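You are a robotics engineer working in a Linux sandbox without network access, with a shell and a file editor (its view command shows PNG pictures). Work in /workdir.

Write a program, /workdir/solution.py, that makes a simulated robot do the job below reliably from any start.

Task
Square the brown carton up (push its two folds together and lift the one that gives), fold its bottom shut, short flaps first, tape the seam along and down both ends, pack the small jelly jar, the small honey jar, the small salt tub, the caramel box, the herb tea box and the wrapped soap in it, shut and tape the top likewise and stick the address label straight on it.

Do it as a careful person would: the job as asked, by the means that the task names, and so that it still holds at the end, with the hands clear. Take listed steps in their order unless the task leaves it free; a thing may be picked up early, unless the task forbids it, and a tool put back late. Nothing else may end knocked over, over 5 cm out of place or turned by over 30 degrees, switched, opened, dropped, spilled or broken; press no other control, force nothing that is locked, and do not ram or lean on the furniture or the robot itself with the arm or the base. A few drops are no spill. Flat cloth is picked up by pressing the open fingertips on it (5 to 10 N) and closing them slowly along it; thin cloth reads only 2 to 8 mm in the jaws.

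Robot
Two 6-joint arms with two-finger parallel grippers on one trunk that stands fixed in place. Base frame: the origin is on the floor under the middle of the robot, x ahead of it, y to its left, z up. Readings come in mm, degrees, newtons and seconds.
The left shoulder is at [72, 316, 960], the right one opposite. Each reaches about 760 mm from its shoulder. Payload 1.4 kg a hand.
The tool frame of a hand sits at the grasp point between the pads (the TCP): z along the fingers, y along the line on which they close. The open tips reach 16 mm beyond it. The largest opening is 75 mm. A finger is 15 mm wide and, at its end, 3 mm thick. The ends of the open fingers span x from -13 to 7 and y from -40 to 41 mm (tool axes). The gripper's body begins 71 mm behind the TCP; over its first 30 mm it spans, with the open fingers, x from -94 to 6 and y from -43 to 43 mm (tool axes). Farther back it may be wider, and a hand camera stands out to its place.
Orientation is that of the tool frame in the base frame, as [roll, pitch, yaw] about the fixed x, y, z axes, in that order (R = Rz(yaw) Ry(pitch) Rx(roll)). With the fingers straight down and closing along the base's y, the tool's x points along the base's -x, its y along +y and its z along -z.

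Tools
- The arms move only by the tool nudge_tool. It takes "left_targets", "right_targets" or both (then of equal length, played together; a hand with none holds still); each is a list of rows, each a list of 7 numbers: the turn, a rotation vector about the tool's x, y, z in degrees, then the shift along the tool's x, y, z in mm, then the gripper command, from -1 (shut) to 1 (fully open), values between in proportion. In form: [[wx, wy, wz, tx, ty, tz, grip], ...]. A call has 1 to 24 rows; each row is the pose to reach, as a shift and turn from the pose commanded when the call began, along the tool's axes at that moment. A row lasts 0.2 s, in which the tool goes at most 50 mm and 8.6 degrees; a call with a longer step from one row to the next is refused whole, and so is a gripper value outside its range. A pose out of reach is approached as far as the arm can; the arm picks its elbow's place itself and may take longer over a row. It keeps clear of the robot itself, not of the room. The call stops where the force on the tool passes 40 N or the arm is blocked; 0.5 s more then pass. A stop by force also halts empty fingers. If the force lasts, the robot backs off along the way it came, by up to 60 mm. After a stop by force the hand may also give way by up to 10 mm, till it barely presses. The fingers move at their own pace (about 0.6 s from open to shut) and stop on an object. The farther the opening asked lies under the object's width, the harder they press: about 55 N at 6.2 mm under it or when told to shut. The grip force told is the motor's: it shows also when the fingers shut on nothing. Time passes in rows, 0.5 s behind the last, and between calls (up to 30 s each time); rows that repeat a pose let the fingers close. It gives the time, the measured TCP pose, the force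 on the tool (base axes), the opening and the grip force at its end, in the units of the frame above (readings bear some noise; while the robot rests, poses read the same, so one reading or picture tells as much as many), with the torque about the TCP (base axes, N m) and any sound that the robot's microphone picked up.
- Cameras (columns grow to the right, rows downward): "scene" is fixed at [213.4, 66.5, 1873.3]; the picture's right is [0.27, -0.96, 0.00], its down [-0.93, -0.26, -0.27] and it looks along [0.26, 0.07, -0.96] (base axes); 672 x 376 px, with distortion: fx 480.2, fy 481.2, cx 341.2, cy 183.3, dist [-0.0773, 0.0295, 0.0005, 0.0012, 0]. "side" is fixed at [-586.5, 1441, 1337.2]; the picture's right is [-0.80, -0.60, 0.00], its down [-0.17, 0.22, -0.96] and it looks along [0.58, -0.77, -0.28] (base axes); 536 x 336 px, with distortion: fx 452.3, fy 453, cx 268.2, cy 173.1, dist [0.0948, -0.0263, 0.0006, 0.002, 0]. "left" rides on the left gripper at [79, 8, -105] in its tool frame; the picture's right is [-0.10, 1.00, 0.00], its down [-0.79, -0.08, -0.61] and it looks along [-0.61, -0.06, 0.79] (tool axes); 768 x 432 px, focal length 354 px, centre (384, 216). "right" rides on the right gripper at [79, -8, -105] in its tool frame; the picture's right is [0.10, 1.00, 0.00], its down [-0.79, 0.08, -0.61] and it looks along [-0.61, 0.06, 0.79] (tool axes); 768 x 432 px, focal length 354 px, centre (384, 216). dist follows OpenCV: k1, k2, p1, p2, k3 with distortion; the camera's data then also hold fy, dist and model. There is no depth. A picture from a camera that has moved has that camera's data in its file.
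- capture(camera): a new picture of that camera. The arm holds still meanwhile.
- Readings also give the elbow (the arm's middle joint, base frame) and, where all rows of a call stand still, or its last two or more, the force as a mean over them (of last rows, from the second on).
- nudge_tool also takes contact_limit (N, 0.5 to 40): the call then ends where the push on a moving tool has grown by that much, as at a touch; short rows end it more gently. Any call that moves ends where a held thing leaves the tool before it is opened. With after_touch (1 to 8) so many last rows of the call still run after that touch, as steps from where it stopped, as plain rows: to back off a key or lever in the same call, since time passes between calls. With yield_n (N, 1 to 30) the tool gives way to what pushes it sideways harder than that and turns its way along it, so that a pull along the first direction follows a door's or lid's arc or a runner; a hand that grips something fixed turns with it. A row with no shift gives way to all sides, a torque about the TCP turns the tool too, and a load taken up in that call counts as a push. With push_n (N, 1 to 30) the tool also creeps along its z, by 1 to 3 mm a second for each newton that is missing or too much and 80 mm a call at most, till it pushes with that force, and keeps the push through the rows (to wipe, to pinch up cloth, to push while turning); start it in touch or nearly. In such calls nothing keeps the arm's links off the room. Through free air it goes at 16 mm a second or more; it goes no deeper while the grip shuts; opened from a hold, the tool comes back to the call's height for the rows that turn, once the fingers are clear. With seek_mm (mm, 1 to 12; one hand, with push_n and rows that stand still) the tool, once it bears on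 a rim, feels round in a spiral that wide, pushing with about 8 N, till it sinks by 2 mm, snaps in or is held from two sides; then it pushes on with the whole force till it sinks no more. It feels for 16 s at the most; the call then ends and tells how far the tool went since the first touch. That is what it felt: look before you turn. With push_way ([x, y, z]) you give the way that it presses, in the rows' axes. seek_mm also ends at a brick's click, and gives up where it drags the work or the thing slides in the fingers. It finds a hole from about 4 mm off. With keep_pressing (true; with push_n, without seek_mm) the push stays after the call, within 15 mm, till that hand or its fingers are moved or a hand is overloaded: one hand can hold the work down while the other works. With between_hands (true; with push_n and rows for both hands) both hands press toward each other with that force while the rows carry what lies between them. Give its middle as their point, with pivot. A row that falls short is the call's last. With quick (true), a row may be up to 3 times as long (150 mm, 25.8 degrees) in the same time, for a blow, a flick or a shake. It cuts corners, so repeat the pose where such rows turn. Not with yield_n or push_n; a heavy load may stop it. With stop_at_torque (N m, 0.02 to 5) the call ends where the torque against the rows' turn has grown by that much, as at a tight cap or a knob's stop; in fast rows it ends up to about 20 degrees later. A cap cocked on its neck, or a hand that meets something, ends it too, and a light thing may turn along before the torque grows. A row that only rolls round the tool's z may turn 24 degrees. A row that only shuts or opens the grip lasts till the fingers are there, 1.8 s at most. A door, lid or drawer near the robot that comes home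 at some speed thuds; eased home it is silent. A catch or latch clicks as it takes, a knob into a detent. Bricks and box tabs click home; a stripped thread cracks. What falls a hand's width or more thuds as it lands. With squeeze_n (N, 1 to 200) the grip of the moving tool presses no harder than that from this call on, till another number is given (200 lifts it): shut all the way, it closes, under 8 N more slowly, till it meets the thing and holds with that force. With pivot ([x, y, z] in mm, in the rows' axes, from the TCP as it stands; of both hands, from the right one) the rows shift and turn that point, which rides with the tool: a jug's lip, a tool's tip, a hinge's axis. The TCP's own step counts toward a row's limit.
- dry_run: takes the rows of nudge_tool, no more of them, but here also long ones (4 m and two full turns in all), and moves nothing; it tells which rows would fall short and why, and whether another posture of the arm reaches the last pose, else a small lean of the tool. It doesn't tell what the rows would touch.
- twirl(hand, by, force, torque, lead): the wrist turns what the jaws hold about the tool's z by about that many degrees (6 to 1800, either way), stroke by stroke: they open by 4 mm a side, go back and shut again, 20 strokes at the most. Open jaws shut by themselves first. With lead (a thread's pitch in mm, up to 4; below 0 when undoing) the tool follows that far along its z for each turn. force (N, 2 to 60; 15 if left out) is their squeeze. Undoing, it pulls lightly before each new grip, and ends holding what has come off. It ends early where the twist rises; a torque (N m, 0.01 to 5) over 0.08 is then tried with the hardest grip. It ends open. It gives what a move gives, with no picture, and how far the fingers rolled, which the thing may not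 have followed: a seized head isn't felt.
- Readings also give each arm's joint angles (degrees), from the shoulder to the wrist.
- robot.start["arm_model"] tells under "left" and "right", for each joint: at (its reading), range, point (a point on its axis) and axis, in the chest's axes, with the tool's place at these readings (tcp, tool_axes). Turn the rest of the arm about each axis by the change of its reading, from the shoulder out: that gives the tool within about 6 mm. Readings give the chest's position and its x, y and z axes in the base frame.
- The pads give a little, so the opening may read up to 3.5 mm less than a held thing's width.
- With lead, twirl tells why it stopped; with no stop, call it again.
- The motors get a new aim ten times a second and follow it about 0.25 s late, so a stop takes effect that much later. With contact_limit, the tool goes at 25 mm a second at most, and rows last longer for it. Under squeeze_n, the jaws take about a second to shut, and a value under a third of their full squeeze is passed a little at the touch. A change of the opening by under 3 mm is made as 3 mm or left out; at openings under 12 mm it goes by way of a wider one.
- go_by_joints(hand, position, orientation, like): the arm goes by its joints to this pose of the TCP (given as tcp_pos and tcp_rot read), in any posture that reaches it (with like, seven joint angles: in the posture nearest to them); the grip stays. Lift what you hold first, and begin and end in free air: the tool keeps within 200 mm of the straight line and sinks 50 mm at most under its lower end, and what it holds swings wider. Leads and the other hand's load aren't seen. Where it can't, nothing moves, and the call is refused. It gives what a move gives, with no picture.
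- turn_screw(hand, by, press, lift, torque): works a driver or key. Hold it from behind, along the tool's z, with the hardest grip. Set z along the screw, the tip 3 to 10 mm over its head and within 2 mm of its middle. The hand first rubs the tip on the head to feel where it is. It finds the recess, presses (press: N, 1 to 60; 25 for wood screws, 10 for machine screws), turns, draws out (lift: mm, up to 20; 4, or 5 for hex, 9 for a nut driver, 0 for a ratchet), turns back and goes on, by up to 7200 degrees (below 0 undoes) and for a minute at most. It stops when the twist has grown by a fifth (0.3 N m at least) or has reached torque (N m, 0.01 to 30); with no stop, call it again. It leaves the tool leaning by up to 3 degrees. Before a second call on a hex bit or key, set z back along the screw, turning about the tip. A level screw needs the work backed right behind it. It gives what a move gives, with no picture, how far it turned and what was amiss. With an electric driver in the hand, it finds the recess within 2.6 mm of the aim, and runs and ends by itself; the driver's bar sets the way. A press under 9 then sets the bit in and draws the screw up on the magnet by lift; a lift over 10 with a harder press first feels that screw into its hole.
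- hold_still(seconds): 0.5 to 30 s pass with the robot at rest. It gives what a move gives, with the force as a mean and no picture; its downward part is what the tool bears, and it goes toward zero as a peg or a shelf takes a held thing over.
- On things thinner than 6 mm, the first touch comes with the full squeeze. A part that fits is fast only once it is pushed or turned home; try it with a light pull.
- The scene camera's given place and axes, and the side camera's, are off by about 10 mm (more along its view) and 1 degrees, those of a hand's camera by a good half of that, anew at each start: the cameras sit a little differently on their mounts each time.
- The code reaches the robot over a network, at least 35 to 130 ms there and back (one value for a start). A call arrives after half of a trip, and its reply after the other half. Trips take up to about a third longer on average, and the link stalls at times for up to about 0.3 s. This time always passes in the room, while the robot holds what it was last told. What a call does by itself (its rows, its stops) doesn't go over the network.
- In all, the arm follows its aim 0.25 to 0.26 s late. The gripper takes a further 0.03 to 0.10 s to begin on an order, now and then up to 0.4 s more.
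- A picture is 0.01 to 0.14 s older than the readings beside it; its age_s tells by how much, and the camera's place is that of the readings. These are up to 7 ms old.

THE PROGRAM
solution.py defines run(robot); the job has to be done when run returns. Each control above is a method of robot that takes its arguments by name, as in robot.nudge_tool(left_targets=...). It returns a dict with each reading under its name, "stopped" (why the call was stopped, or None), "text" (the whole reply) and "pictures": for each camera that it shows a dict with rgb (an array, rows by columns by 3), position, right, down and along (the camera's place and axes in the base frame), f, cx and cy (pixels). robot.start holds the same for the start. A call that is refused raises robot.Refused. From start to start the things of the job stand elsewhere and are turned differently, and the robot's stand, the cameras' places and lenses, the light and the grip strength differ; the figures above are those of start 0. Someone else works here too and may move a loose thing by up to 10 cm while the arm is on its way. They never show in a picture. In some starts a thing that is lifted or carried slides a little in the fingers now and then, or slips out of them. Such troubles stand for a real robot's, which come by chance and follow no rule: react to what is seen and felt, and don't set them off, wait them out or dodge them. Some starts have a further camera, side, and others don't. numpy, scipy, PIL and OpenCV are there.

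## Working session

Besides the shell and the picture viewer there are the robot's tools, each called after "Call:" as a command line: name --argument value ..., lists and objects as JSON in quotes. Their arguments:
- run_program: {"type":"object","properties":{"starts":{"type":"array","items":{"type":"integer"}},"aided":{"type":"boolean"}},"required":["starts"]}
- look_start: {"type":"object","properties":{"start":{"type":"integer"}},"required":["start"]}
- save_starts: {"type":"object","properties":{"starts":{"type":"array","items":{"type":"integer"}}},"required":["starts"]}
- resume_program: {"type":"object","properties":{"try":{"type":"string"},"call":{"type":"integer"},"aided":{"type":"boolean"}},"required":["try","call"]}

Start 0 reads:
clock: 0.0
left_tcp_pos: [231.3, 609.2, 948.3]
left_tcp_rot: [179.1, -0.2, -179.8]
left_wrist_force: [0.2, -0.5, 0.2]
left_torque: [-0.03, 0.01, -0.03]
left_finger_gap: 75.0
left_gripper_force: 0.0
left_joint angles: [-54.9, 22.8, 0.0, 84.4, 72.2, 90.7, -54.7]
left_elbow: [130.1, 400.2, 1202.9]
right_tcp_pos: [271.3, -13.3, 948.1]
right_tcp_rot: [179.5, -0.2, -179.7]
right_wrist_force: [0.0, -0.2, 0.2]
right_torque: [0.02, 0.02, -0.04]
right_finger_gap: 75.0
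right_gripper_force: 0.0
right_joint angles: [48.1, 24.9, 0.0, 81.4, 73.5, 89.5, 47.8]
right_elbow: [148.0, -202.0, 1199.0]
chest position: [0.1, -0.0, 959.9]
chest axes: [[1.0, -0.0002, 0.0], [0.0002, 1.0, 0.0], [0.0, 0.0, 1.0]]
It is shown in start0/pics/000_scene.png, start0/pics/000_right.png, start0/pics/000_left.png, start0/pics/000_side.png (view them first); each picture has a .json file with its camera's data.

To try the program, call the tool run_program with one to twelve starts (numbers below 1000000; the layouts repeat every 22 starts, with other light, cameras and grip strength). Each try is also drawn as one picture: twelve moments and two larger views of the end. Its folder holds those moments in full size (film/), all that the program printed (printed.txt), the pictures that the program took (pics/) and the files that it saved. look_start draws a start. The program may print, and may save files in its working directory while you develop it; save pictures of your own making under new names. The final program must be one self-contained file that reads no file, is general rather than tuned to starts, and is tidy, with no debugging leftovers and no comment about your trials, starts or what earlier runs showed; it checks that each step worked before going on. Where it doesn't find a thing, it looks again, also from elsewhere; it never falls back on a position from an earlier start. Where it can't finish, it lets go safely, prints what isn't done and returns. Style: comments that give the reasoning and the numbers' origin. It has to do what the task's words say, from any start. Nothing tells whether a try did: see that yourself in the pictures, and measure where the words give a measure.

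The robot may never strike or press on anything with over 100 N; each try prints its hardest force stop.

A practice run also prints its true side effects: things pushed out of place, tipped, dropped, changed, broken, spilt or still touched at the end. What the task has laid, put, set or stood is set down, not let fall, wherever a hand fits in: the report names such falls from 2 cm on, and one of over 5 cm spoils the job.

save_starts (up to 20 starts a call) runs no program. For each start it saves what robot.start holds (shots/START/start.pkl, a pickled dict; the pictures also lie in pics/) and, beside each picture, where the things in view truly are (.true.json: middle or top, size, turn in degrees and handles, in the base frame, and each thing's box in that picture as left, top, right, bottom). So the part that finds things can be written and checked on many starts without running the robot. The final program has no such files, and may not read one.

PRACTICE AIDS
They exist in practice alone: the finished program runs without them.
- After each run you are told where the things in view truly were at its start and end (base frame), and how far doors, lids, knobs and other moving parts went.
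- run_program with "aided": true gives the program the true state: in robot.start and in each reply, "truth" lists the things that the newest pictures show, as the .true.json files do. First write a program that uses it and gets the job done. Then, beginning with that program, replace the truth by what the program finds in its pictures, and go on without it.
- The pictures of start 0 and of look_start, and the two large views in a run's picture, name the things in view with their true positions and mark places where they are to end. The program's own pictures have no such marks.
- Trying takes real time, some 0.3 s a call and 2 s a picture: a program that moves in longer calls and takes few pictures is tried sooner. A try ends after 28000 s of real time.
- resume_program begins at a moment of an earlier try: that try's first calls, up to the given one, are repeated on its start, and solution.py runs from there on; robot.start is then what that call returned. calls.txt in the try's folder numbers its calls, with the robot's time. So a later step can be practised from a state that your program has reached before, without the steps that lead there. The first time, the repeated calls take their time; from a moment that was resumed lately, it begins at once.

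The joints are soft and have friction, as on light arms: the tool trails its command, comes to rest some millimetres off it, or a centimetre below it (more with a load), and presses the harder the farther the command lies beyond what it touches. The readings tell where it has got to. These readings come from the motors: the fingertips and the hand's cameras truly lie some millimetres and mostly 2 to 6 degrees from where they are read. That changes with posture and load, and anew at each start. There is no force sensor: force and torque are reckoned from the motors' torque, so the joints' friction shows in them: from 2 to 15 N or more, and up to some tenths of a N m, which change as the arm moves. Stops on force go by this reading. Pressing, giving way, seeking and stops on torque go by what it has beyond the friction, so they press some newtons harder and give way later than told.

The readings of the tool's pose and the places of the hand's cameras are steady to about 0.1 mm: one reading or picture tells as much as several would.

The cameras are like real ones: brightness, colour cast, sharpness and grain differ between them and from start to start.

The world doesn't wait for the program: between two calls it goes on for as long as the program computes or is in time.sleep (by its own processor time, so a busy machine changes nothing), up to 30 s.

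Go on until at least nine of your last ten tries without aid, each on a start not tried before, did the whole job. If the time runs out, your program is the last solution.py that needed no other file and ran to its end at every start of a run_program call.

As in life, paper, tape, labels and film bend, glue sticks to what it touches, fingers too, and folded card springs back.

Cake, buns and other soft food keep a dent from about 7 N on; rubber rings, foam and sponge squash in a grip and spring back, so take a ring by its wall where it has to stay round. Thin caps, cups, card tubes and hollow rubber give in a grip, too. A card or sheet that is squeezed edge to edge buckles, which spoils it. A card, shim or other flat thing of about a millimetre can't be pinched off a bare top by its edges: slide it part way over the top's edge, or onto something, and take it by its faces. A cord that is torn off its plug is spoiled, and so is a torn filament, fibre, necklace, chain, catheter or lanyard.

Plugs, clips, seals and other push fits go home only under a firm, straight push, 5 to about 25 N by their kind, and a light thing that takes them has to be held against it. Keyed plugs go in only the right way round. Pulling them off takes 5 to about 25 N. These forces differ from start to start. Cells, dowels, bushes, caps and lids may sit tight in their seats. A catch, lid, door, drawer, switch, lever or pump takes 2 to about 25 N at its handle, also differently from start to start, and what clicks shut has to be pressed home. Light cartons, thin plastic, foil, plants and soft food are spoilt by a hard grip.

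```bash
cd /workdir; ls -laR . | head -50; nproc; free -g; python3 -V
```

```text
.:
total 16
drwxr-xr-x  4 agent agent 4096 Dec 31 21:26 .
drwxr-xr-x 22 root  root  4096 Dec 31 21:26 ..
drwxr-xr-x  2 agent agent 4096 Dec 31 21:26 pics
drwxr-xr-x  3 agent agent 4096 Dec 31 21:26 start0

./pics:
total 8
drwxr-xr-x 2 agent agent 4096 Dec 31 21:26 .
drwxr-xr-x 4 agent agent 4096 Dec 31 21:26 ..

./start0:
total 12
drwxr-xr-x 3 agent agent 4096 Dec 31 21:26 .
drwxr-xr-x 4 agent agent 4096 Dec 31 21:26 ..
drwxr-xr-x 2 agent agent 4096 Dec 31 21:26 pics

./start0/pics:
total 1620
drwxr-xr-x 2 agent agent   4096 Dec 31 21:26 .
drwxr-xr-x 3 agent agent   4096 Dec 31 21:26 ..
-rw-r--r-- 1 agent agent    195 Jan  1  1970 000_left.json
-rw-r--r-- 1 agent agent 505218 Jan  1  1970 000_left.png
-rw-r--r-- 1 agent agent    195 Jan  1  1970 000_right.json
-rw-r--r-- 1 agent agent 451932 Jan  1  1970 000_right.png
-rw-r--r-- 1 agent agent    273 Jan  1  1970 000_scene.json
-rw-r--r-- 1 agent agent 367155 Jan  1  1970 000_scene.png
-rw-r--r-- 1 agent agent    275 Jan  1  1970 000_side.json
-rw-r--r-- 1 agent agent 302726 Jan  1  1970 000_side.png
2
               total        used        free      shared  buff/cache   available
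Mem:               3           0           3           0           0           3
Swap:              0           0           0
Python 3.13.15
```

View /workdir/start0/pics/000_scene.png

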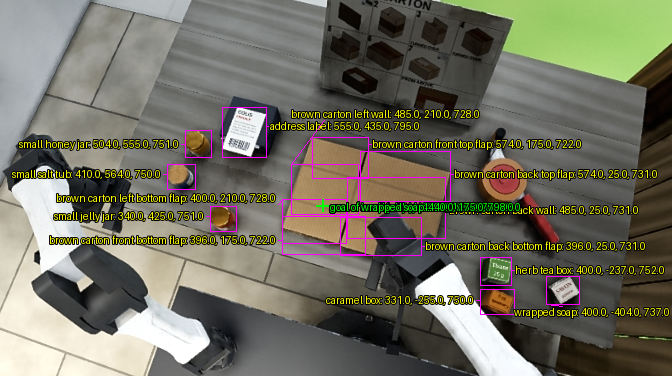

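View /workdir/start0/pics/000_right.png

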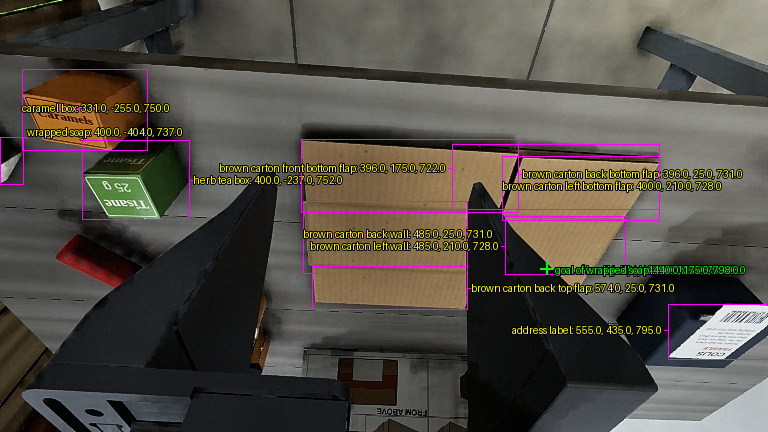

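View /workdir/start0/pics/000_left.png

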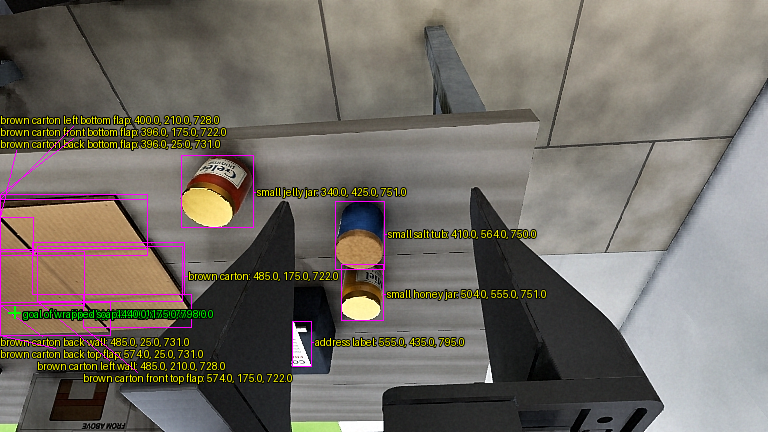

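View /workdir/start0/pics/000_side.png

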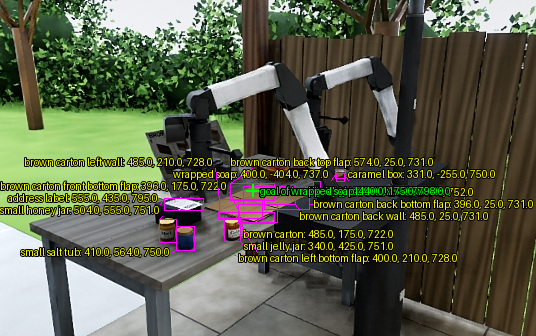

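Call:
save_starts --starts '[0,1,2,3,4,5,6,7,8,9,10,11,12,13,14,15,16,17,18,19]'

```text
shots/0: start.pkl, pics/000_scene.true.json, pics/000_right.true.json, pics/000_left.true.json, pics/000_side.true.json
shots/1: start.pkl, pics/000_scene.true.json, pics/000_right.true.json, pics/000_left.true.json, pics/000_side.true.json
shots/2: start.pkl, pics/000_scene.true.json, pics/000_right.true.json, pics/000_left.true.json, pics/000_side.true.json
shots/3: start.pkl, pics/000_scene.true.json, pics/000_right.true.json, pics/000_left.true.json, pics/000_side.true.json
shots/4: start.pkl, pics/000_scene.true.json, pics/000_right.true.json, pics/000_left.true.json, pics/000_side.true.json
shots/5: start.pkl, pics/000_scene.true.json, pics/000_right.true.json, pics/000_left.true.json, pics/000_side.true.json
shots/6: start.pkl, pics/000_scene.true.json, pics/000_right.true.json, pics/000_left.true.json, pics/000_side.true.json
shots/7: start.pkl, pics/000_scene.true.json, pics/000_right.true.json, pics/000_left.true.json, pics/000_side.true.json
shots/8: start.pkl, pics/000_scene.true.json, pics/000_right.true.json, pics/000_left.true.json, pics/000_side.true.json
shots/9: start.pkl, pics/000_scene.true.json, pics/000_right.true.json, pics/000_left.true.json, pics/000_side.true.json
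shots/10: start.pkl, pics/000_scene.true.json, pics/000_right.true.json, pics/000_left.true.json, pics/000_side.true.json
shots/11: start.pkl, pics/000_scene.true.json, pics/000_right.true.json, pics/000_left.true.json, pics/000_side.true.json
shots/12: start.pkl, pics/000_scene.true.json, pics/000_right.true.json, pics/000_left.true.json, pics/000_side.true.json
shots/13: start.pkl, pics/000_scene.true.json, pics/000_right.true.json, pics/000_left.true.json, pics/000_side.true.json
shots/14: start.pkl, pics/000_scene.true.json, pics/000_right.true.json, pics/000_left.true.json, pics/000_side.true.json
shots/15: start.pkl, pics/000_scene.true.json, pics/000_right.true.json, pics/000_left.true.json, pics/000_side.true.json
shots/16: start.pkl, pics/000_scene.true.json, pics/000_right.true.json, pics/000_left.true.json, pics/000_side.true.json
shots/17: start.pkl, pics/000_scene.true.json, pics/000_right.true.json, pics/000_left.true.json, pics/000_side.true.json
shots/18: start.pkl, pics/000_scene.true.json, pics/000_right.true.json, pics/000_left.true.json, pics/000_side.true.json
shots/19: start.pkl, pics/000_scene.true.json, pics/000_right.true.json, pics/000_left.true.json, pics/000_side.true.json
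```

```bash
cd /workdir; cat start0/pics/*.json; ls shots shots/0 shots/0/pics; pip list 2>/dev/null
```

```text
{"position": [152.4, 614.9, 1052.8], "right": [0.0944, 0.9954, 0.0157], "down": [0.7891, -0.0844, 0.6084], "along": [0.607, -0.045, -0.7935], "f": 353.9, "cx": 384.0, "cy": 216.0, "age_s": 0.049}{"position": [193.1, -22.8, 1053.0], "right": [-0.1024, 0.9947, 0.0103], "down": [0.7887, 0.0749, 0.6102], "along": [0.6062, 0.0706, -0.7922], "f": 353.9, "cx": 384.0, "cy": 216.0, "age_s": 0.04}{"position": [213.4, 66.5, 1873.3], "right": [0.2703, -0.9628, 0.0], "down": [-0.9271, -0.2603, -0.2699], "along": [0.2598, 0.0729, -0.9629], "f": 480.2, "cx": 341.2, "cy": 183.3, "fy": 481.2, "dist": [-0.0773, 0.0295, 0.0005, 0.0012, 0], "model": "radial", "age_s": 0.026}{"position": [-586.5, 1441.0, 1337.2], "right": [-0.7991, -0.6012, 0.0], "down": [-0.1672, 0.2222, -0.9606], "along": [0.5775, -0.7676, -0.278], "f": 452.3, "cx": 268.2, "cy": 173.1, "fy": 453.0, "dist": [0.0948, -0.0263, 0.0006, 0.002, 0], "model": "radial", "age_s": 0.037}shots:
0
1
10
11
12
13
14
15
16
17
18
19
2
3
4
5
6
7
8
9

shots/0:
pics
start.pkl

shots/0/pics:
000_left.json
000_left.png
000_left.true.json
000_right.json
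000_right.png
000_right.true.json
000_scene.json
000_scene.png
000_scene.true.json
000_side.json
000_side.png
000_side.true.json
```

```bash
cd /workdir; python3 -c "
import json,pickle,pprint
d=json.load(open('shots/0/pics/000_scene.true.json'))
for t in (d if isinstance(d,list) else d.items()): print(t)
s=pickle.load(open('shots/0/start.pkl','rb'))
for k,v in s.items():
    if k=='pictures':
        for c,p in v.items(): print(c,{a:(b if a!='rgb' else b.shape) for a,b in p.items()})
    else: print(k,':',v)
"
```

```text
('time_s', 0.0)
('things', [{'name': 'brown carton', 'centre': [485.0, 175.0, 722.0], 'size': [220.0, 101.0, 4.0], 'yaw': -90.0, 'tilt': 0, 'foot_top_z': [720.0, 723.0]}, {'name': 'small jelly jar', 'centre': [340.0, 425.0, 751.0], 'size': [52.0, 51.0, 62.0], 'yaw': -107.0, 'tilt': 0, 'foot_top_z': [720.0, 782.0], 'box': [210, 206, 236, 231]}, {'name': 'brown carton inside', 'top': [440.0, 175.0, 798.0], 'size': [208.0, 138.0], 'yaw': -90.0}, {'name': 'small honey jar', 'centre': [504.0, 555.0, 751.0], 'size': [52.0, 51.0, 62.0], 'yaw': -140.0, 'tilt': 0, 'foot_top_z': [720.0, 782.0], 'box': [185, 130, 211, 157]}, {'name': 'small salt tub', 'centre': [410.0, 564.0, 750.0], 'size': [51.0, 50.0, 60.0], 'yaw': 30.0, 'tilt': 0, 'foot_top_z': [720.0, 780.0], 'box': [167, 164, 195, 189]}, {'name': 'caramel box', 'centre': [331.0, -255.0, 750.0], 'size': [52.0, 40.0, 60.0], 'yaw': 83.0, 'tilt': 0, 'foot_top_z': [720.0, 780.0], 'box': [480, 289, 514, 314]}, {'name': 'herb tea box', 'centre': [400.0, -237.0, 752.0], 'size': [50.0, 50.0, 64.0], 'yaw': -87.0, 'tilt': 0, 'foot_top_z': [720.0, 784.0], 'box': [480, 257, 511, 285]}, {'name': 'wrapped soap', 'centre': [400.0, -404.0, 737.0], 'size': [54.0, 42.0, 34.0], 'yaw': -46.0, 'tilt': 0, 'foot_top_z': [720.0,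 754.0], 'box': [546, 276, 579, 304]}, {'name': 'address label', 'centre': [555.0, 435.0, 795.0], 'size': [76.0, 114.0, 0.0], 'yaw': -90.0, 'tilt': 0, 'foot_top_z': [794.0, 796.0], 'box': [222, 107, 266, 157]}, {'name': 'brown carton back bottom flap', 'centre': [396.0, 25.0, 731.0], 'handles': [[366.0, -11.0, 731.0]], 'moves': 'turns', 'axis': [0.0, -1.0, 0.0], 'pivot': [434.0, 25.0, 731.0], 'now': 0.0, 'shut_open': [90.0, 0.0], 'box': [340, 217, 421, 255]}, {'name': 'brown carton back wall', 'centre': [485.0, 25.0, 731.0], 'moves': 'turns', 'axis': [-1.0, 0.0, 0.0], 'pivot': [485.0, -85.0, 729.0], 'now': 178.0, 'shut_open': [90.0, 0.0], 'box': [347, 177, 445, 238]}, {'name': 'brown carton front bottom flap', 'centre': [396.0, 175.0, 722.0], 'handles': [[366.0, 211.0, 722.0]], 'moves': 'turns', 'axis': [0.0, 1.0, 0.0], 'pivot': [434.0, 175.0, 722.0], 'now': 0.0, 'shut_open': [90.0, 0.0], 'box': [282, 216, 365, 254]}, {'name': 'brown carton left bottom flap', 'centre': [400.0, 210.0, 728.0], 'handles': [[370.0, 186.0, 729.0]], 'moves': 'turns', 'axis': [0.0, -1.0, 0.03], 'pivot': [438.0, 210.0, 728.0], 'now': 0.0, 'shut_open': [90.0, 0.0], 'box': [282, 199, 346, 243]}, {'name': 'brown carton back top flap', 'centre': [574.0, 25.0, 731.0], 'handles': [[604.0, 25.0, 731.0]], 'moves': 'turns', 'axis': [0.0, 1.0, 0.0], 'pivot': [536.0, 25.0, 731.0], 'now': 0.0, 'shut_open': [90.0, 0.0], 'box': [360, 151, 450, 201]}, {'name': 'brown carton left wall', 'centre': [485.0, 210.0, 728.0], 'moves': 'turns', 'axis': [-1.0, 0.0, 0.0], 'pivot': [485.0, 135.0, 729.0], 'now': 2.0, 'shut_open': [90.0, 0.0], 'box': [291, 164, 358, 214]}, {'name': 'brown carton front top flap', 'centre': [574.0, 175.0, 722.0], 'handles': [[604.0, 175.0, 722.0]], 'moves': 'turns', 'axis': [0.0, -1.0, 0.0],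 'pivot': [536.0, 175.0, 722.0], 'now': 0.0, 'shut_open': [90.0, 0.0], 'box': [312, 137, 368, 178]}])
stopped : None
text : clock: 0.0
left_tcp_pos: [231.3, 609.2, 948.3]
left_tcp_rot: [179.1, -0.2, -179.8]
left_wrist_force: [0.2, -0.5, 0.2]
left_torque: [-0.03, 0.01, -0.03]
left_finger_gap: 75.0
left_gripper_force: 0.0
left_joint angles: [-54.9, 22.8, 0.0, 84.4, 72.2, 90.7, -54.7]
left_elbow: [130.1, 400.2, 1202.9]
right_tcp_pos: [271.3, -13.3, 948.1]
right_tcp_rot: [179.5, -0.2, -179.7]
right_wrist_force: [0.0, -0.2, 0.2]
right_torque: [0.02, 0.02, -0.04]
right_finger_gap: 75.0
right_gripper_force: 0.0
right_joint angles: [48.1, 24.9, 0.0, 81.4, 73.5, 89.5, 47.8]
right_elbow: [148.0, -202.0, 1199.0]
chest position: [0.1, -0.0, 959.9]
chest axes: [[1.0, -0.0002, 0.0], [0.0002, 1.0, 0.0], [0.0, 0.0, 1.0]]
clock : 0.0
left_tcp_pos : [231.3, 609.2, 948.3]
left_tcp_rot : [179.1, -0.2, -179.8]
left_wrist_force : [0.2, -0.5, 0.2]
left_torque : [-0.03, 0.01, -0.03]
left_finger_gap : 75.0
left_gripper_force : 0.0
left_joint angles : [-54.9, 22.8, 0.0, 84.4, 72.2, 90.7, -54.7]
left_elbow : [130.1, 400.2, 1202.9]
right_tcp_pos : [271.3, -13.3, 948.1]
right_tcp_rot : [179.5, -0.2, -179.7]
right_wrist_force : [0.0, -0.2, 0.2]
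right_torque : [0.02, 0.02, -0.04]
right_finger_gap : 75.0
right_gripper_force : 0.0
right_joint angles : [48.1, 24.9, 0.0, 81.4, 73.5, 89.5, 47.8]
right_elbow : [148.0, -202.0, 1199.0]
chest position : [0.1, -0.0, 959.9]
chest axes : [[1.0, -0.0002, 0.0], [0.0002, 1.0, 0.0], [0.0, 0.0, 1.0]]
scene {'position': array([ 213.4,   66.5, 1873.3]), 'right': array([ 0.2703, -0.9628,  0.    ]), 'down': array([-0.9271, -0.2603, -0.2699]), 'along': array([ 0.2598,  0.0729, -0.9629]), 'f': 480.2, 'cx': 341.2, 'cy': 183.3, 'fy': 481.2, 'dist': array([-0.0773,  0.0295,  0.0005,  0.0012,  0.    ]), 'model': 'radial', 'age_s': 0.026, 'rgb': (376, 672, 3)}
right {'position': array([ 193.1,  -22.8, 1053. ]), 'right': array([-0.1024,  0.9947,  0.0103]), 'down': array([0.7887, 0.0749, 0.6102]), 'along': array([ 0.6062,  0.0706, -0.7922]), 'f': 353.9, 'cx': 384.0, 'cy': 216.0, 'age_s': 0.04, 'rgb': (432, 768, 3)}
left {'position': array([ 152.4,  614.9, 1052.8]), 'right': array([0.0944, 0.9954, 0.0157]), 'down': array([ 0.7891, -0.0844,  0.6084]), 'along': array([ 0.607 , -0.045 , -0.7935]), 'f': 353.9, 'cx': 384.0, 'cy': 216.0, 'age_s': 0.049, 'rgb': (432, 768, 3)}
side {'position': array([-586.5, 1441. , 1337.2]), 'right': array([-0.7991, -0.6012,  0.    ]), 'down': array([-0.1672,  0.2222, -0.9606]), 'along': array([ 0.5775, -0.7676, -0.278 ]), 'f': 452.3, 'cx': 268.2, 'cy': 173.1, 'fy': 453.0, 'dist': array([ 0.0948, -0.0263,  0.0006,  0.002 ,  0.    ]), 'model': 'radial', 'age_s': 0.037, 'rgb': (336, 536, 3)}
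arm_model : {'left': {'at': [-54.87, 22.78, 0.0, 84.36, 72.24, 90.69, -54.7], 'range': [[-148.0, 173.0], [-88.0, 118.0], [0.0, 0.0], [2.0, 175.0], [-88.0, 88.0], [2.0, 178.0], [-118.0, 118.0]], 'point': [[60.0, 300.0, -40.9], [71.5, 316.3, 0.0], [71.5, 316.3, 0.0], [130.4, 399.9, 243.4], [275.3, 605.9, 228.5], [298.4, 638.9, 155.0], [275.6, 607.1, 119.2]], 'axis': [[0.0, 0.0, -1.0], [-0.8178, 0.5754, 0.0], [0.0, 0.0, 0.0], [-0.8178, 0.5754, 0.0], [-0.8178, 0.5754, 0.0], [0.5754, 0.8178, 0.0108], [0.0036, -0.0158, 0.9999]], 'slides': [False, False, False, False, False, False, False], 'tcp': [231.1, 609.0, -11.6], 'tool_axes': [[-1.0, -0.003, 0.0036], [-0.003, 0.9999, 0.0158], [-0.0036, 0.0158, -0.9999]]}, 'right': {'at': [48.12, 24.91, 0.0, 81.38, 73.47, 89.46, 47.84], 'range': [[-148.0, 173.0], [-88.0, 118.0], [0.0, 0.0], [2.0, 175.0], [-88.0, 88.0], [2.0, 178.0], [-118.0, 118.0]], 'point': [[60.0, -300.0, -40.9], [73.3, -285.1, 0.0], [73.3, -285.1, 0.0], [147.6, -202.3, 239.4], [315.8, -14.7, 228.3], [342.4, 14.9, 154.5], [315.9, -14.1, 119.0]], 'axis': [[0.0, 0.0, 1.0], [-0.7445, 0.6676, 0.0], [0.0, 0.0, 0.0], [-0.7445, 0.6676, 0.0], [-0.7445, 0.6676, 0.0], [-0.6676, -0.7445, -0.0043], [-0.0042, 0.0095, -0.9999]], 'slides': [False, False, False, False, False, False, False], 'tcp': [271.3, -13.1, -11.8], 'tool_axes': [[-1.0, -0.0049, 0.0041], [-0.0049, 0.9999, 0.0095], [-0.0042, 0.0095, -0.9999]]}}
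```

Call:
save_starts --starts '[20,21,22,23,24,25]'

```text
shots/20: start.pkl, pics/000_scene.true.json, pics/000_right.true.json, pics/000_left.true.json, pics/000_side.true.json
shots/21: start.pkl, pics/000_scene.true.json, pics/000_right.true.json, pics/000_left.true.json, pics/000_side.true.json
shots/22: start.pkl, pics/000_scene.true.json, pics/000_right.true.json, pics/000_left.true.json, pics/000_side.true.json
shots/23: start.pkl, pics/000_scene.true.json, pics/000_right.true.json, pics/000_left.true.json, pics/000_side.true.json
shots/24: start.pkl, pics/000_scene.true.json, pics/000_right.true.json, pics/000_left.true.json, pics/000_side.true.json
shots/25: start.pkl, pics/000_scene.true.json, pics/000_right.true.json, pics/000_left.true.json, pics/000_side.true.json
```

```bash
cd /workdir; mkdir -p v; cat > mont.py <<'E'
import sys,cv2,numpy as np
def mont(files,out,cols=3,scale=1.0,labels=None):
    ims=[cv2.imread(f) if isinstance(f,str) else f for f in files]
    h=max(i.shape[0] for i in ims); w=max(i.shape[1] for i in ims)
    rows=(len(ims)+cols-1)//cols
    M=np.zeros((rows*h,cols*w,3),np.uint8)
    for k,i in enumerate(ims):
        i=i.copy()
        t=labels[k] if labels else (files[k][-32:] if isinstance(files[k],str) else str(k))
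        cv2.putText(i,t,(4,14),0,0.5,(0,0,0),3);cv2.putText(i,t,(4,14),0,0.5,(0,255,255),1)
        M[k//cols*h:k//cols*h+i.shape[0],k%cols*w:k%cols*w+i.shape[1]]=i
    if scale!=1: M=cv2.resize(M,None,fx=scale,fy=scale,interpolation=cv2.INTER_AREA if scale<1 else cv2.INTER_CUBIC)
    cv2.imwrite(out,M)
if __name__=='__main__':
    mont(sys.argv[4:],sys.argv[1],int(sys.argv[2]),float(sys.argv[3]))
E
python3 mont.py v/a.png 3 1 shots/{0,1,2,3,4,5,6,7,8,9,10,11}/pics/000_scene.png
python3 mont.py v/b.png 3 1 shots/{12,13,14,15,16,17,18,19,20,21,22,23}/pics/000_scene.png
python3 - <<'E'
import json,pickle
for i in range(26):
    T={}
    for c in ['scene','left','right','side']:
        try:
            for t in json.load(open(f'shots/{i}/pics/000_{c}.true.json'))['things']: T[t['name']]=t
        except Exception as e: print('no',c)
    s=pickle.load(open(f'shots/{i}/start.pkl','rb'))
    print(i, s['left_tcp_pos'],s['right_tcp_pos'],s['chest position'], s['pictures']['scene']['position'],s['pictures']['scene']['f'])
    for n in ['brown carton','brown carton inside','address label','small jelly jar','small honey jar','small salt tub','caramel box','herb tea box','wrapped soap']:
        t=T.get(n)
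        if t: print('   ',n[:14],t.get('centre',t.get('top')),t['size'],t['yaw'],end=';')
    print()
    if i==0: print(T.keys())
E
```

```text
0 [231.3, 609.2, 948.3] [271.3, -13.3, 948.1] [0.1, -0.0, 959.9] [ 213.4   66.5 1873.3] 480.2
    brown carton [485.0, 175.0, 722.0] [220.0, 101.0, 4.0] -90.0;    brown carton i [440.0, 175.0, 798.0] [208.0, 138.0] -90.0;    address label [555.0, 435.0, 795.0] [76.0, 114.0, 0.0] -90.0;    small jelly ja [340.0, 425.0, 751.0] [52.0, 51.0, 62.0] -107.0;    small honey ja [504.0, 555.0, 751.0] [52.0, 51.0, 62.0] -140.0;    small salt tub [410.0, 564.0, 750.0] [51.0, 50.0, 60.0] 30.0;    caramel box [331.0, -255.0, 750.0] [52.0, 40.0, 60.0] 83.0;    herb tea box [400.0, -237.0, 752.0] [50.0, 50.0, 64.0] -87.0;    wrapped soap [400.0, -404.0, 737.0] [54.0, 42.0, 34.0] -46.0;
dict_keys(['brown carton', 'small jelly jar', 'brown carton inside', 'small honey jar', 'small salt tub', 'caramel box', 'herb tea box', 'wrapped soap', 'address label', 'brown carton back bottom flap', 'brown carton back wall', 'brown carton front bottom flap', 'brown carton left bottom flap', 'brown carton back top flap', 'brown carton left wall', 'brown carton front top flap'])
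1 [299.7, 146.3, 1011.3] [312.3, -114.8, 947.6] [0.0, -0.0, 960.0] [ 347.3 -283.1 1823.6] 245.8
    brown carton [539.0, -40.0, 722.0] [220.0, 101.0, 4.0] -100.0;    brown carton i [495.0, -32.0, 798.0] [208.0, 138.0] -100.0;    address label [659.0, 353.0, 795.0] [76.0, 114.0, 0.0] -99.0;    small jelly ja [438.0, 242.0, 751.0] [52.0, 51.0, 62.0] -137.0;    small honey ja [545.0, 364.0, 751.0] [52.0, 51.0, 62.0] -42.0;    small salt tub [525.0, 496.0, 750.0] [51.0, 50.0, 60.0] 70.0;    caramel box [377.0, -52.0, 750.0] [52.0, 40.0, 60.0] -107.0;    herb tea box [419.0, -373.0, 752.0] [50.0, 50.0, 64.0] -89.0;    wrapped soap [419.0, -461.0, 737.0] [54.0, 42.0, 34.0] -116.0;
2 [336.6, 208.9, 946.9] [314.7, -108.6, 947.9] [0.0, -0.1, 960.1] [ 150.6 -279.  2118.1] 466.5
    brown carton [505.0, 40.0, 722.0] [220.0, 101.0, 4.0] -76.0;    brown carton i [462.0, 29.0, 798.0] [208.0, 138.0] -76.0;    address label [698.0, 325.0, 795.0] [76.0, 114.0, 0.0] -122.0;    small jelly ja [498.0, 254.0, 751.0] [52.0, 51.0, 62.0] -110.0;    small honey ja [542.0, 456.0, 751.0] [52.0, 51.0, 62.0] -111.0;    small salt tub [417.0, 254.0, 750.0] [51.0, 50.0, 60.0] -90.0;    caramel box [398.0, -213.0, 750.0] [52.0, 40.0, 60.0] 176.0;    herb tea box [437.0, -357.0, 752.0] [50.0, 50.0, 64.0] 25.0;    wrapped soap [412.0, -453.0, 737.0] [54.0, 42.0, 34.0] -157.0;
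3 [346.0, 187.8, 947.5] [311.0, -117.7, 947.3] [0.0, -0.1, 960.1] [ 196.7 -306.7 1816.6] 299.2
    brown carton [364.0, 57.0, 722.0] [220.0, 101.0, 4.0] -78.0;    brown carton i [320.0, 47.0, 798.0] [208.0, 138.0] -78.0;    address label [504.0, 385.0, 795.0] [76.0, 114.0, 0.0] -78.0;    small jelly ja [370.0, 397.0, 751.0] [52.0, 51.0, 62.0] -86.0;    small honey ja [318.0, 269.0, 751.0] [52.0, 51.0, 62.0] -157.0;    small salt tub [610.0, 220.0, 750.0] [51.0, 50.0, 60.0] 178.0;    caramel box [320.0, -263.0, 750.0] [52.0, 40.0, 60.0] -111.0;    herb tea box [301.0, -369.0, 752.0] [50.0, 50.0, 64.0] -13.0;    wrapped soap [303.0, -492.0, 737.0] [54.0, 42.0, 34.0] 139.0;
4 [344.7, 184.9, 947.9] [313.5, -113.2, 948.0] [-0.1, -0.0, 960.1] [ 202.2   63.4 1894.1] 258.7
    brown carton [474.0, 34.0, 722.0] [220.0, 101.0, 4.0] -113.0;    brown carton i [433.0, 52.0, 798.0] [208.0, 138.0] -113.0;    address label [563.0, 261.0, 795.0] [76.0, 114.0, 0.0] -111.0;    small jelly ja [358.0, 284.0, 751.0] [52.0, 51.0, 62.0] -172.0;    small honey ja [567.0, 372.0, 751.0] [52.0, 51.0, 62.0] -87.0;    small salt tub [332.0, 403.0, 750.0] [51.0, 50.0, 60.0] 77.0;    caramel box [315.0, -237.0, 750.0] [52.0, 40.0, 60.0] -46.0;    herb tea box [315.0, -417.0, 752.0] [50.0, 50.0, 64.0] 110.0;    wrapped soap [310.0, -554.0, 737.0] [54.0, 42.0, 34.0] -158.0;
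5 [314.6, 237.1, 1018.1] [263.2, -68.6, 973.7] [-0.2, 0.1, 959.9] [  24.5  424.3 2140.5] 459.2
    brown carton [375.0, 41.0, 722.0] [220.0, 101.0, 4.0] -71.0;    brown carton i [333.0, 26.0, 798.0] [208.0, 138.0] -71.0;    address label [467.0, 282.0, 795.0] [76.0, 114.0, 0.0] -115.0;    small jelly ja [425.0, 487.0, 751.0] [52.0, 51.0, 62.0] -49.0;    small honey ja [332.0, 524.0, 751.0] [52.0, 51.0, 62.0] 158.0;    small salt tub [342.0, 341.0, 750.0] [51.0, 50.0, 60.0] 165.0;    caramel box [320.0, -279.0, 750.0] [52.0, 40.0, 60.0] 98.0;    herb tea box [358.0, -371.0, 752.0] [50.0, 50.0, 64.0] -66.0;    wrapped soap [341.0, -502.0, 737.0] [54.0, 42.0, 34.0] -157.0;
6 [329.1, 334.3, 969.7] [386.5, -433.2, 944.7] [-0.0, -0.1, 960.1] [ 152.5 -208.2 1797.7] 384.0
    brown carton [421.0, 178.0, 722.0] [220.0, 101.0, 4.0] -93.0;    brown carton i [377.0, 181.0, 798.0] [208.0, 138.0] -93.0;    address label [622.0, 353.0, 795.0] [76.0, 114.0, 0.0] -63.0;    small jelly ja [363.0, 373.0, 751.0] [52.0, 51.0, 62.0] -87.0;    small honey ja [444.0, 340.0, 751.0] [52.0, 51.0, 62.0] -15.0;    small salt tub [410.0, 467.0, 750.0] [51.0, 50.0, 60.0] 110.0;    caramel box [422.0, -165.0, 750.0] [52.0, 40.0, 60.0] 171.0;    herb tea box [364.0, -297.0, 752.0] [50.0, 50.0, 64.0] -58.0;    wrapped soap [390.0, -438.0, 737.0] [54.0, 42.0, 34.0] 161.0;
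7 [326.5, 274.0, 1030.5] [390.5, -418.6, 941.4] [-0.0, 0.0, 960.0] [  79.8   80.  2161.8] 480.2
    brown carton [544.0, 194.0, 722.0] [220.0, 101.0, 4.0] -102.0;    brown carton i [500.0, 203.0, 798.0] [208.0, 138.0] -102.0;    address label [747.0, 434.0, 795.0] [76.0, 114.0, 0.0] -96.0;    small jelly ja [590.0, 434.0, 751.0] [52.0, 51.0, 62.0] 161.0;    small honey ja [643.0, 581.0, 751.0] [52.0, 51.0, 62.0] 26.0;    small salt tub [486.0, 562.0, 750.0] [51.0, 50.0, 60.0] 170.0;    caramel box [494.0, -109.0, 750.0] [52.0, 40.0, 60.0] 178.0;    herb tea box [486.0, -194.0, 752.0] [50.0, 50.0, 64.0] -64.0;    wrapped soap [491.0, -340.0, 737.0] [54.0, 42.0, 34.0] 48.0;
8 [285.4, 176.3, 992.7] [268.3, -42.3, 947.1] [0.0, -0.2, 960.0] [ 3.0900e+02 -6.0000e-01  1.8206e+03] 406.2
    brown carton [430.0, 125.0, 722.0] [220.0, 101.0, 4.0] -61.0;    brown carton i [390.0, 104.0, 798.0] [208.0, 138.0] -61.0;    address label [578.0, 424.0, 795.0] [76.0, 114.0, 0.0] -72.0;    small jelly ja [352.0, 292.0, 751.0] [52.0, 51.0, 62.0] 175.0;    small honey ja [559.0, 305.0, 751.0] [52.0, 51.0, 62.0] 135.0;    small salt tub [415.0, 390.0, 750.0] [51.0, 50.0, 60.0] -33.0;    caramel box [382.0, -146.0, 750.0] [52.0, 40.0, 60.0] 130.0;    herb tea box [357.0, -278.0, 752.0] [50.0, 50.0, 64.0] 31.0;    wrapped soap [398.0, -442.0, 737.0] [54.0, 42.0, 34.0] 177.0;
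9 [303.6, 374.8, 990.2] [272.3, -1.0, 949.0] [0.0, 0.0, 960.0] [ 283.6  245.2 1861.4] 370.6
    brown carton [477.0, 170.0, 722.0] [220.0, 101.0, 4.0] -54.0;    brown carton i [441.0, 144.0, 798.0] [208.0, 138.0] -54.0;    address label [563.0, 470.0, 795.0] [76.0, 114.0, 0.0] -73.0;    small jelly ja [419.0, 429.0, 751.0] [52.0, 51.0, 62.0] -41.0;    small honey ja [410.0, 520.0, 751.0] [52.0, 51.0, 62.0] 40.0;    small salt tub [551.0, 598.0, 750.0] [51.0, 50.0, 60.0] -99.0;    caramel box [364.0, 2.0, 750.0] [52.0, 40.0, 60.0] -71.0;    herb tea box [366.0, -135.0, 752.0] [50.0, 50.0, 64.0] -157.0;    wrapped soap [386.0, -399.0, 737.0] [54.0, 42.0, 34.0] -124.0;
10 [166.6, 537.0, 969.4] [271.7, 13.7, 948.2] [-0.1, 0.1, 960.1] [  96.6  365.4 1824.9] 372.5
    brown carton i [440.0, 225.0, 798.0] [208.0, 138.0] -90.0;    address label [555.0, 485.0, 795.0] [76.0, 114.0, 0.0] -90.0;    small jelly ja [508.0, 632.0, 751.0] [52.0, 51.0, 62.0] -177.0;    small honey ja [442.0, 427.0, 751.0] [52.0, 51.0, 62.0] -118.0;    small salt tub [437.0, 659.0, 750.0] [51.0, 50.0, 60.0] 89.0;    caramel box [340.0, -223.0, 750.0] [52.0, 40.0, 60.0] -92.0;    herb tea box [360.0, -93.0, 752.0] [50.0, 50.0, 64.0] -134.0;    wrapped soap [357.0, -330.0, 737.0] [54.0, 42.0, 34.0] -131.0;
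11 [288.7, 563.4, 948.7] [320.8, -96.1, 947.6] [-0.1, 0.0, 959.9] [  29.6  -61.9 2156. ] 480.2
    brown carton [553.0, 82.0, 722.0] [220.0, 101.0, 4.0] -100.0;    brown carton i [509.0, 89.0, 798.0] [208.0, 138.0] -100.0;    address label [657.0, 318.0, 795.0] [76.0, 114.0, 0.0] -59.0;    small jelly ja [503.0, 304.0, 751.0] [52.0, 51.0, 62.0] -26.0;    small honey ja [534.0, 448.0, 751.0] [52.0, 51.0, 62.0] -176.0;    small salt tub [443.0, 480.0, 750.0] [51.0, 50.0, 60.0] 1.0;    caramel box [431.0, -258.0, 750.0] [52.0, 40.0, 60.0] 178.0;    herb tea box [385.0, -334.0, 752.0] [50.0, 50.0, 64.0] 78.0;    wrapped soap [442.0, -435.0, 737.0] [54.0, 42.0, 34.0] 12.0;
12 [311.4, 241.0, 968.9] [271.4, -33.1, 947.8] [0.0, 0.0, 960.0] [ 156.9 -246.2 1854. ] 319.3
    brown carton [344.0, 114.0, 722.0] [220.0, 101.0, 4.0] -86.0;    brown carton i [300.0, 112.0, 798.0] [208.0, 138.0] -86.0;    address label [634.0, 353.0, 795.0] [76.0, 114.0, 0.0] -98.0;    small jelly ja [409.0, 344.0, 751.0] [52.0, 51.0, 62.0] 69.0;    small honey ja [318.0, 343.0, 751.0] [52.0, 51.0, 62.0] -179.0;    small salt tub [325.0, 498.0, 750.0] [51.0, 50.0, 60.0] -127.0;    caramel box [338.0, -197.0, 750.0] [52.0, 40.0, 60.0] 148.0;    herb tea box [325.0, -322.0, 752.0] [50.0, 50.0, 64.0] 38.0;    wrapped soap [316.0, -418.0, 737.0] [54.0, 42.0, 34.0] 86.0;
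13 [324.1, 222.5, 947.0] [326.2, -70.7, 947.9] [-0.1, 0.0, 959.9] [  52.2  320.4 2124.9] 480.2
    brown carton [458.0, 78.0, 722.0] [220.0, 101.0, 4.0] -99.0;    brown carton i [414.0, 84.0, 798.0] [208.0, 138.0] -99.0;    address label [585.0, 334.0, 795.0] [76.0, 114.0, 0.0] -88.0;    small jelly ja [520.0, 467.0, 751.0] [52.0, 51.0, 62.0] 168.0;    small honey ja [360.0, 385.0, 751.0] [52.0, 51.0, 62.0] 32.0;    small salt tub [430.0, 295.0, 750.0] [51.0, 50.0, 60.0] -96.0;    caramel box [397.0, -253.0, 750.0] [52.0, 40.0, 60.0] -8.0;    herb tea box [379.0, -349.0, 752.0] [50.0, 50.0, 64.0] -65.0;    wrapped soap [381.0, -507.0, 737.0] [54.0, 42.0, 34.0] -6.0;
14 [292.2, 351.2, 947.6] [271.6, 18.3, 949.4] [0.0, 0.0, 959.9] [ -66.2  308.1 2141.5] 480.2
    brown carton [459.0, 228.0, 722.0] [220.0, 101.0, 4.0] -63.0;    brown carton i [419.0, 208.0, 798.0] [208.0, 138.0] -63.0;    address label [450.0, 529.0, 795.0] [76.0, 114.0, 0.0] -74.0;    small jelly ja [320.0, 163.0, 751.0] [52.0, 51.0, 62.0] -97.0;    small honey ja [337.0, 466.0, 751.0] [52.0, 51.0, 62.0] -79.0;    small salt tub [395.0, 702.0, 750.0] [51.0, 50.0, 60.0] -75.0;    caramel box [318.0, 17.0, 750.0] [52.0, 40.0, 60.0] -112.0;    herb tea box [345.0, -109.0, 752.0] [50.0, 50.0, 64.0] 135.0;    wrapped soap [372.0, -259.0, 737.0] [54.0, 42.0, 34.0] 83.0;
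15 [287.4, 274.9, 998.3] [272.0, 11.1, 980.5] [0.0, -0.0, 960.2] [ 387.7  330.9 1803.2] 299.0
    brown carton [514.0, 193.0, 722.0] [220.0, 101.0, 4.0] -101.0;    brown carton i [470.0, 201.0, 798.0] [208.0, 138.0] -101.0;    address label [705.0, 433.0, 795.0] [76.0, 114.0, 0.0] -123.0;    small jelly ja [414.0, 375.0, 751.0] [52.0, 51.0, 62.0] 143.0;    small honey ja [424.0, 482.0, 751.0] [52.0, 51.0, 62.0] 60.0;    small salt tub [605.0, 549.0, 750.0] [51.0, 50.0, 60.0] -17.0;    caramel box [449.0, -266.0, 750.0] [52.0, 40.0, 60.0] 98.0;    herb tea box [405.0, -102.0, 752.0] [50.0, 50.0, 64.0] -83.0;    wrapped soap [424.0, -353.0, 737.0] [54.0, 42.0, 34.0] 176.0;
16 [328.2, 221.4, 1002.6] [267.7, -54.0, 997.5] [-0.1, -0.1, 960.2] [ 296.8  -53.3 1875. ] 282.3
    brown carton [555.0, 119.0, 722.0] [220.0, 101.0, 4.0] -107.0;    brown carton i [512.0, 132.0, 798.0] [208.0, 138.0] -107.0;    address label [605.0, 385.0, 795.0] [76.0, 114.0, 0.0] -90.0;    small jelly ja [539.0, 518.0, 751.0] [52.0, 51.0, 62.0] -166.0;    small honey ja [384.0, 335.0, 751.0] [52.0, 51.0, 62.0] -179.0;    small salt tub [412.0, 531.0, 750.0] [51.0, 50.0, 60.0] 56.0;    caramel box [450.0, -200.0, 750.0] [52.0, 40.0, 60.0] -94.0;    herb tea box [382.0, -212.0, 752.0] [50.0, 50.0, 64.0] 163.0;    wrapped soap [409.0, -370.0, 737.0] [54.0, 42.0, 34.0] -78.0;
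17 [329.5, 220.9, 947.4] [311.5, -113.2, 947.6] [-0.2, 0.2, 960.0] [ 274.3  -99.8 1864.6] 370.3
    brown carton [485.0, 75.0, 722.0] [220.0, 101.0, 4.0] -90.0;    brown carton i [440.0, 75.0, 798.0] [208.0, 138.0] -90.0;    address label [555.0, 335.0, 795.0] [76.0, 114.0, 0.0] -90.0;    small jelly ja [433.0, 266.0, 751.0] [52.0, 51.0, 62.0] -35.0;    small honey ja [507.0, 452.0, 751.0] [52.0, 51.0, 62.0] -70.0;    small salt tub [341.0, 399.0, 750.0] [51.0, 50.0, 60.0] 109.0;    caramel box [333.0, -496.0, 750.0] [52.0, 40.0, 60.0] 93.0;    herb tea box [327.0, -334.0, 752.0] [50.0, 50.0, 64.0] -88.0;    wrapped soap [347.0, -421.0, 737.0] [54.0, 42.0, 34.0] 63.0;
18 [360.3, 159.9, 947.5] [310.8, -119.8, 947.4] [0.1, 0.1, 960.1] [ 638.   146.5 1773.8] 414.1
    brown carton [401.0, -1.0, 722.0] [220.0, 101.0, 4.0] -63.0;    brown carton i [361.0, -22.0, 798.0] [208.0, 138.0] -63.0;    address label [524.0, 322.0, 795.0] [76.0, 114.0, 0.0] -61.0;    small jelly ja [445.0, 200.0, 751.0] [52.0, 51.0, 62.0] -51.0;    small honey ja [308.0, 252.0, 751.0] [52.0, 51.0, 62.0] -37.0;    small salt tub [325.0, 332.0, 750.0] [51.0, 50.0, 60.0] -88.0;    caramel box [330.0, -249.0, 750.0] [52.0, 40.0, 60.0] -175.0;    herb tea box [310.0, -385.0, 752.0] [50.0, 50.0, 64.0] -171.0;    wrapped soap [309.0, -497.0, 737.0] [54.0, 42.0, 34.0] 147.0;
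19 [328.5, 219.7, 947.8] [317.9, -99.5, 947.8] [-0.2, -0.1, 960.0] [ 224.9   36.3 1823.3] 449.6
    brown carton [435.0, 75.0, 722.0] [220.0, 101.0, 4.0] -90.0;    brown carton i [390.0, 75.0, 798.0] [208.0, 138.0] -90.0;    address label [505.0, 335.0, 795.0] [76.0, 114.0, 0.0] -90.0;    small jelly ja [362.0, 387.0, 751.0] [52.0, 51.0, 62.0] 56.0;    small honey ja [395.0, 480.0, 751.0] [52.0, 51.0, 62.0] 140.0;    small salt tub [480.0, 237.0, 750.0] [51.0, 50.0, 60.0] -178.0;    caramel box [290.0, -399.0, 750.0] [52.0, 40.0, 60.0] 2.0;    herb tea box [350.0, -337.0, 752.0] [50.0, 50.0, 64.0] -87.0;    wrapped soap [277.0, -161.0, 737.0] [54.0, 42.0, 34.0] -93.0;
20 [378.0, 245.4, 947.9] [327.4, -70.7, 948.3] [-0.0, 0.2, 960.0] [ 235.1 -207.5 1750.2] 343.4
    brown carton [563.0, 107.0, 722.0] [220.0, 101.0, 4.0] -90.0;    brown carton i [518.0, 106.0, 798.0] [208.0, 138.0] -90.0;    address label [553.0, 422.0, 795.0] [76.0, 114.0, 0.0] -73.0;    small jelly ja [356.0, 400.0, 751.0] [52.0, 51.0, 62.0] -65.0;    small honey ja [409.0, 287.0, 751.0] [52.0, 51.0, 62.0] 95.0;    small salt tub [439.0, 444.0, 750.0] [51.0, 50.0, 60.0] 81.0;    caramel box [404.0, -231.0, 750.0] [52.0, 40.0, 60.0] 114.0;    herb tea box [364.0, -42.0, 752.0] [50.0, 50.0, 64.0] 25.0;    wrapped soap [388.0, -375.0, 737.0] [54.0, 42.0, 34.0] 30.0;
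21 [264.2, 292.2, 976.6] [387.8, -422.6, 947.9] [0.1, 0.1, 960.1] [ 306.1  -39.4 1910.7] 225.2
    brown carton i [543.0, 230.0, 798.0] [208.0, 138.0] -123.0;    address label [676.0, 423.0, 795.0] [76.0, 114.0, 0.0] -74.0;    small jelly ja [390.0, 220.0, 751.0] [52.0, 51.0, 62.0] 56.0;    small honey ja [477.0, 449.0, 751.0] [52.0, 51.0, 62.0] -73.0;    small salt tub [429.0, 598.0, 750.0] [51.0, 50.0, 60.0] 85.0;    caramel box [467.0, -246.0, 750.0] [52.0, 40.0, 60.0] -179.0;    herb tea box [449.0, -97.0, 752.0] [50.0, 50.0, 64.0] -165.0;    wrapped soap [432.0, -338.0, 737.0] [54.0, 42.0, 34.0] 91.0;
22 [289.8, 266.6, 1014.5] [391.0, -416.6, 941.6] [-0.1, 0.1, 960.1] [ 232.2  205.5 1872.6] 328.3
    brown carton [485.0, 175.0, 722.0] [220.0, 101.0, 4.0] -90.0;    brown carton i [440.0, 175.0, 798.0] [208.0, 138.0] -90.0;    address label [555.0, 435.0, 795.0] [76.0, 114.0, 0.0] -90.0;    small jelly ja [340.0, 425.0, 751.0] [52.0, 51.0, 62.0] -107.0;    small honey ja [504.0, 555.0, 751.0] [52.0, 51.0, 62.0] -140.0;    small salt tub [410.0, 564.0, 750.0] [51.0, 50.0, 60.0] 30.0;    caramel box [331.0, -255.0, 750.0] [52.0, 40.0, 60.0] 83.0;    herb tea box [400.0, -237.0, 752.0] [50.0, 50.0, 64.0] -87.0;    wrapped soap [400.0, -404.0, 737.0] [54.0, 42.0, 34.0] -46.0;
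23 [348.0, 189.8, 948.4] [249.8, -110.3, 1019.8] [-0.0, 0.3, 959.8] [ 364.7 -341.7 1805.1] 257.2
    brown carton [539.0, -40.0, 722.0] [220.0, 101.0, 4.0] -100.0;    brown carton i [495.0, -32.0, 798.0] [208.0, 138.0] -100.0;    address label [659.0, 353.0, 795.0] [76.0, 114.0, 0.0] -99.0;    small jelly ja [438.0, 242.0, 751.0] [52.0, 51.0, 62.0] -137.0;    small honey ja [545.0, 365.0, 751.0] [52.0, 51.0, 62.0] -42.0;    small salt tub [525.0, 496.0, 750.0] [51.0, 50.0, 60.0] 70.0;    caramel box [377.0, -52.0, 750.0] [52.0, 40.0, 60.0] -107.0;    herb tea box [419.0, -373.0, 752.0] [50.0, 50.0, 64.0] -89.0;    wrapped soap [419.0, -461.0, 737.0] [54.0, 42.0, 34.0] -116.0;
24 [363.1, 230.2, 971.9] [263.9, -67.1, 970.2] [0.1, 0.0, 959.9] [ 234.9   31.  1810.2] 430.6
    brown carton [505.0, 40.0, 722.0] [220.0, 101.0, 4.0] -76.0;    brown carton i [462.0, 29.0, 798.0] [208.0, 138.0] -76.0;    address label [698.0, 325.0, 795.0] [76.0, 114.0, 0.0] -122.0;    small jelly ja [498.0, 254.0, 751.0] [52.0, 51.0, 62.0] -110.0;    small honey ja [543.0, 456.0, 751.0] [52.0, 51.0, 62.0] -111.0;    small salt tub [417.0, 254.0, 750.0] [51.0, 50.0, 60.0] -90.0;    caramel box [398.0, -213.0, 750.0] [52.0, 40.0, 60.0] 176.0;    herb tea box [437.0, -357.0, 752.0] [50.0, 50.0, 64.0] 25.0;    wrapped soap [412.0, -453.0, 737.0] [54.0, 42.0, 34.0] -157.0;
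25 [336.5, 203.4, 946.5] [320.1, -91.2, 947.8] [-0.1, -0.1, 960.1] [ 117.7 -231.9 2180.8] 412.2
    brown carton [364.0, 57.0, 722.0] [220.0, 101.0, 4.0] -78.0;    brown carton i [320.0, 47.0, 798.0] [208.0, 138.0] -78.0;    address label [503.0, 386.0, 795.0] [76.0, 114.0, 0.0] -78.0;    small jelly ja [370.0, 397.0, 751.0] [52.0, 51.0, 62.0] -86.0;    small honey ja [318.0, 270.0, 751.0] [52.0, 51.0, 62.0] -157.0;    small salt tub [610.0, 221.0, 750.0] [51.0, 50.0, 60.0] 178.0;    caramel box [320.0, -263.0, 750.0] [52.0, 40.0, 60.0] -111.0;    herb tea box [301.0, -369.0, 752.0] [50.0, 50.0, 64.0] -13.0;    wrapped soap [303.0, -492.0, 737.0] [54.0, 42.0, 34.0] 139.0;
```

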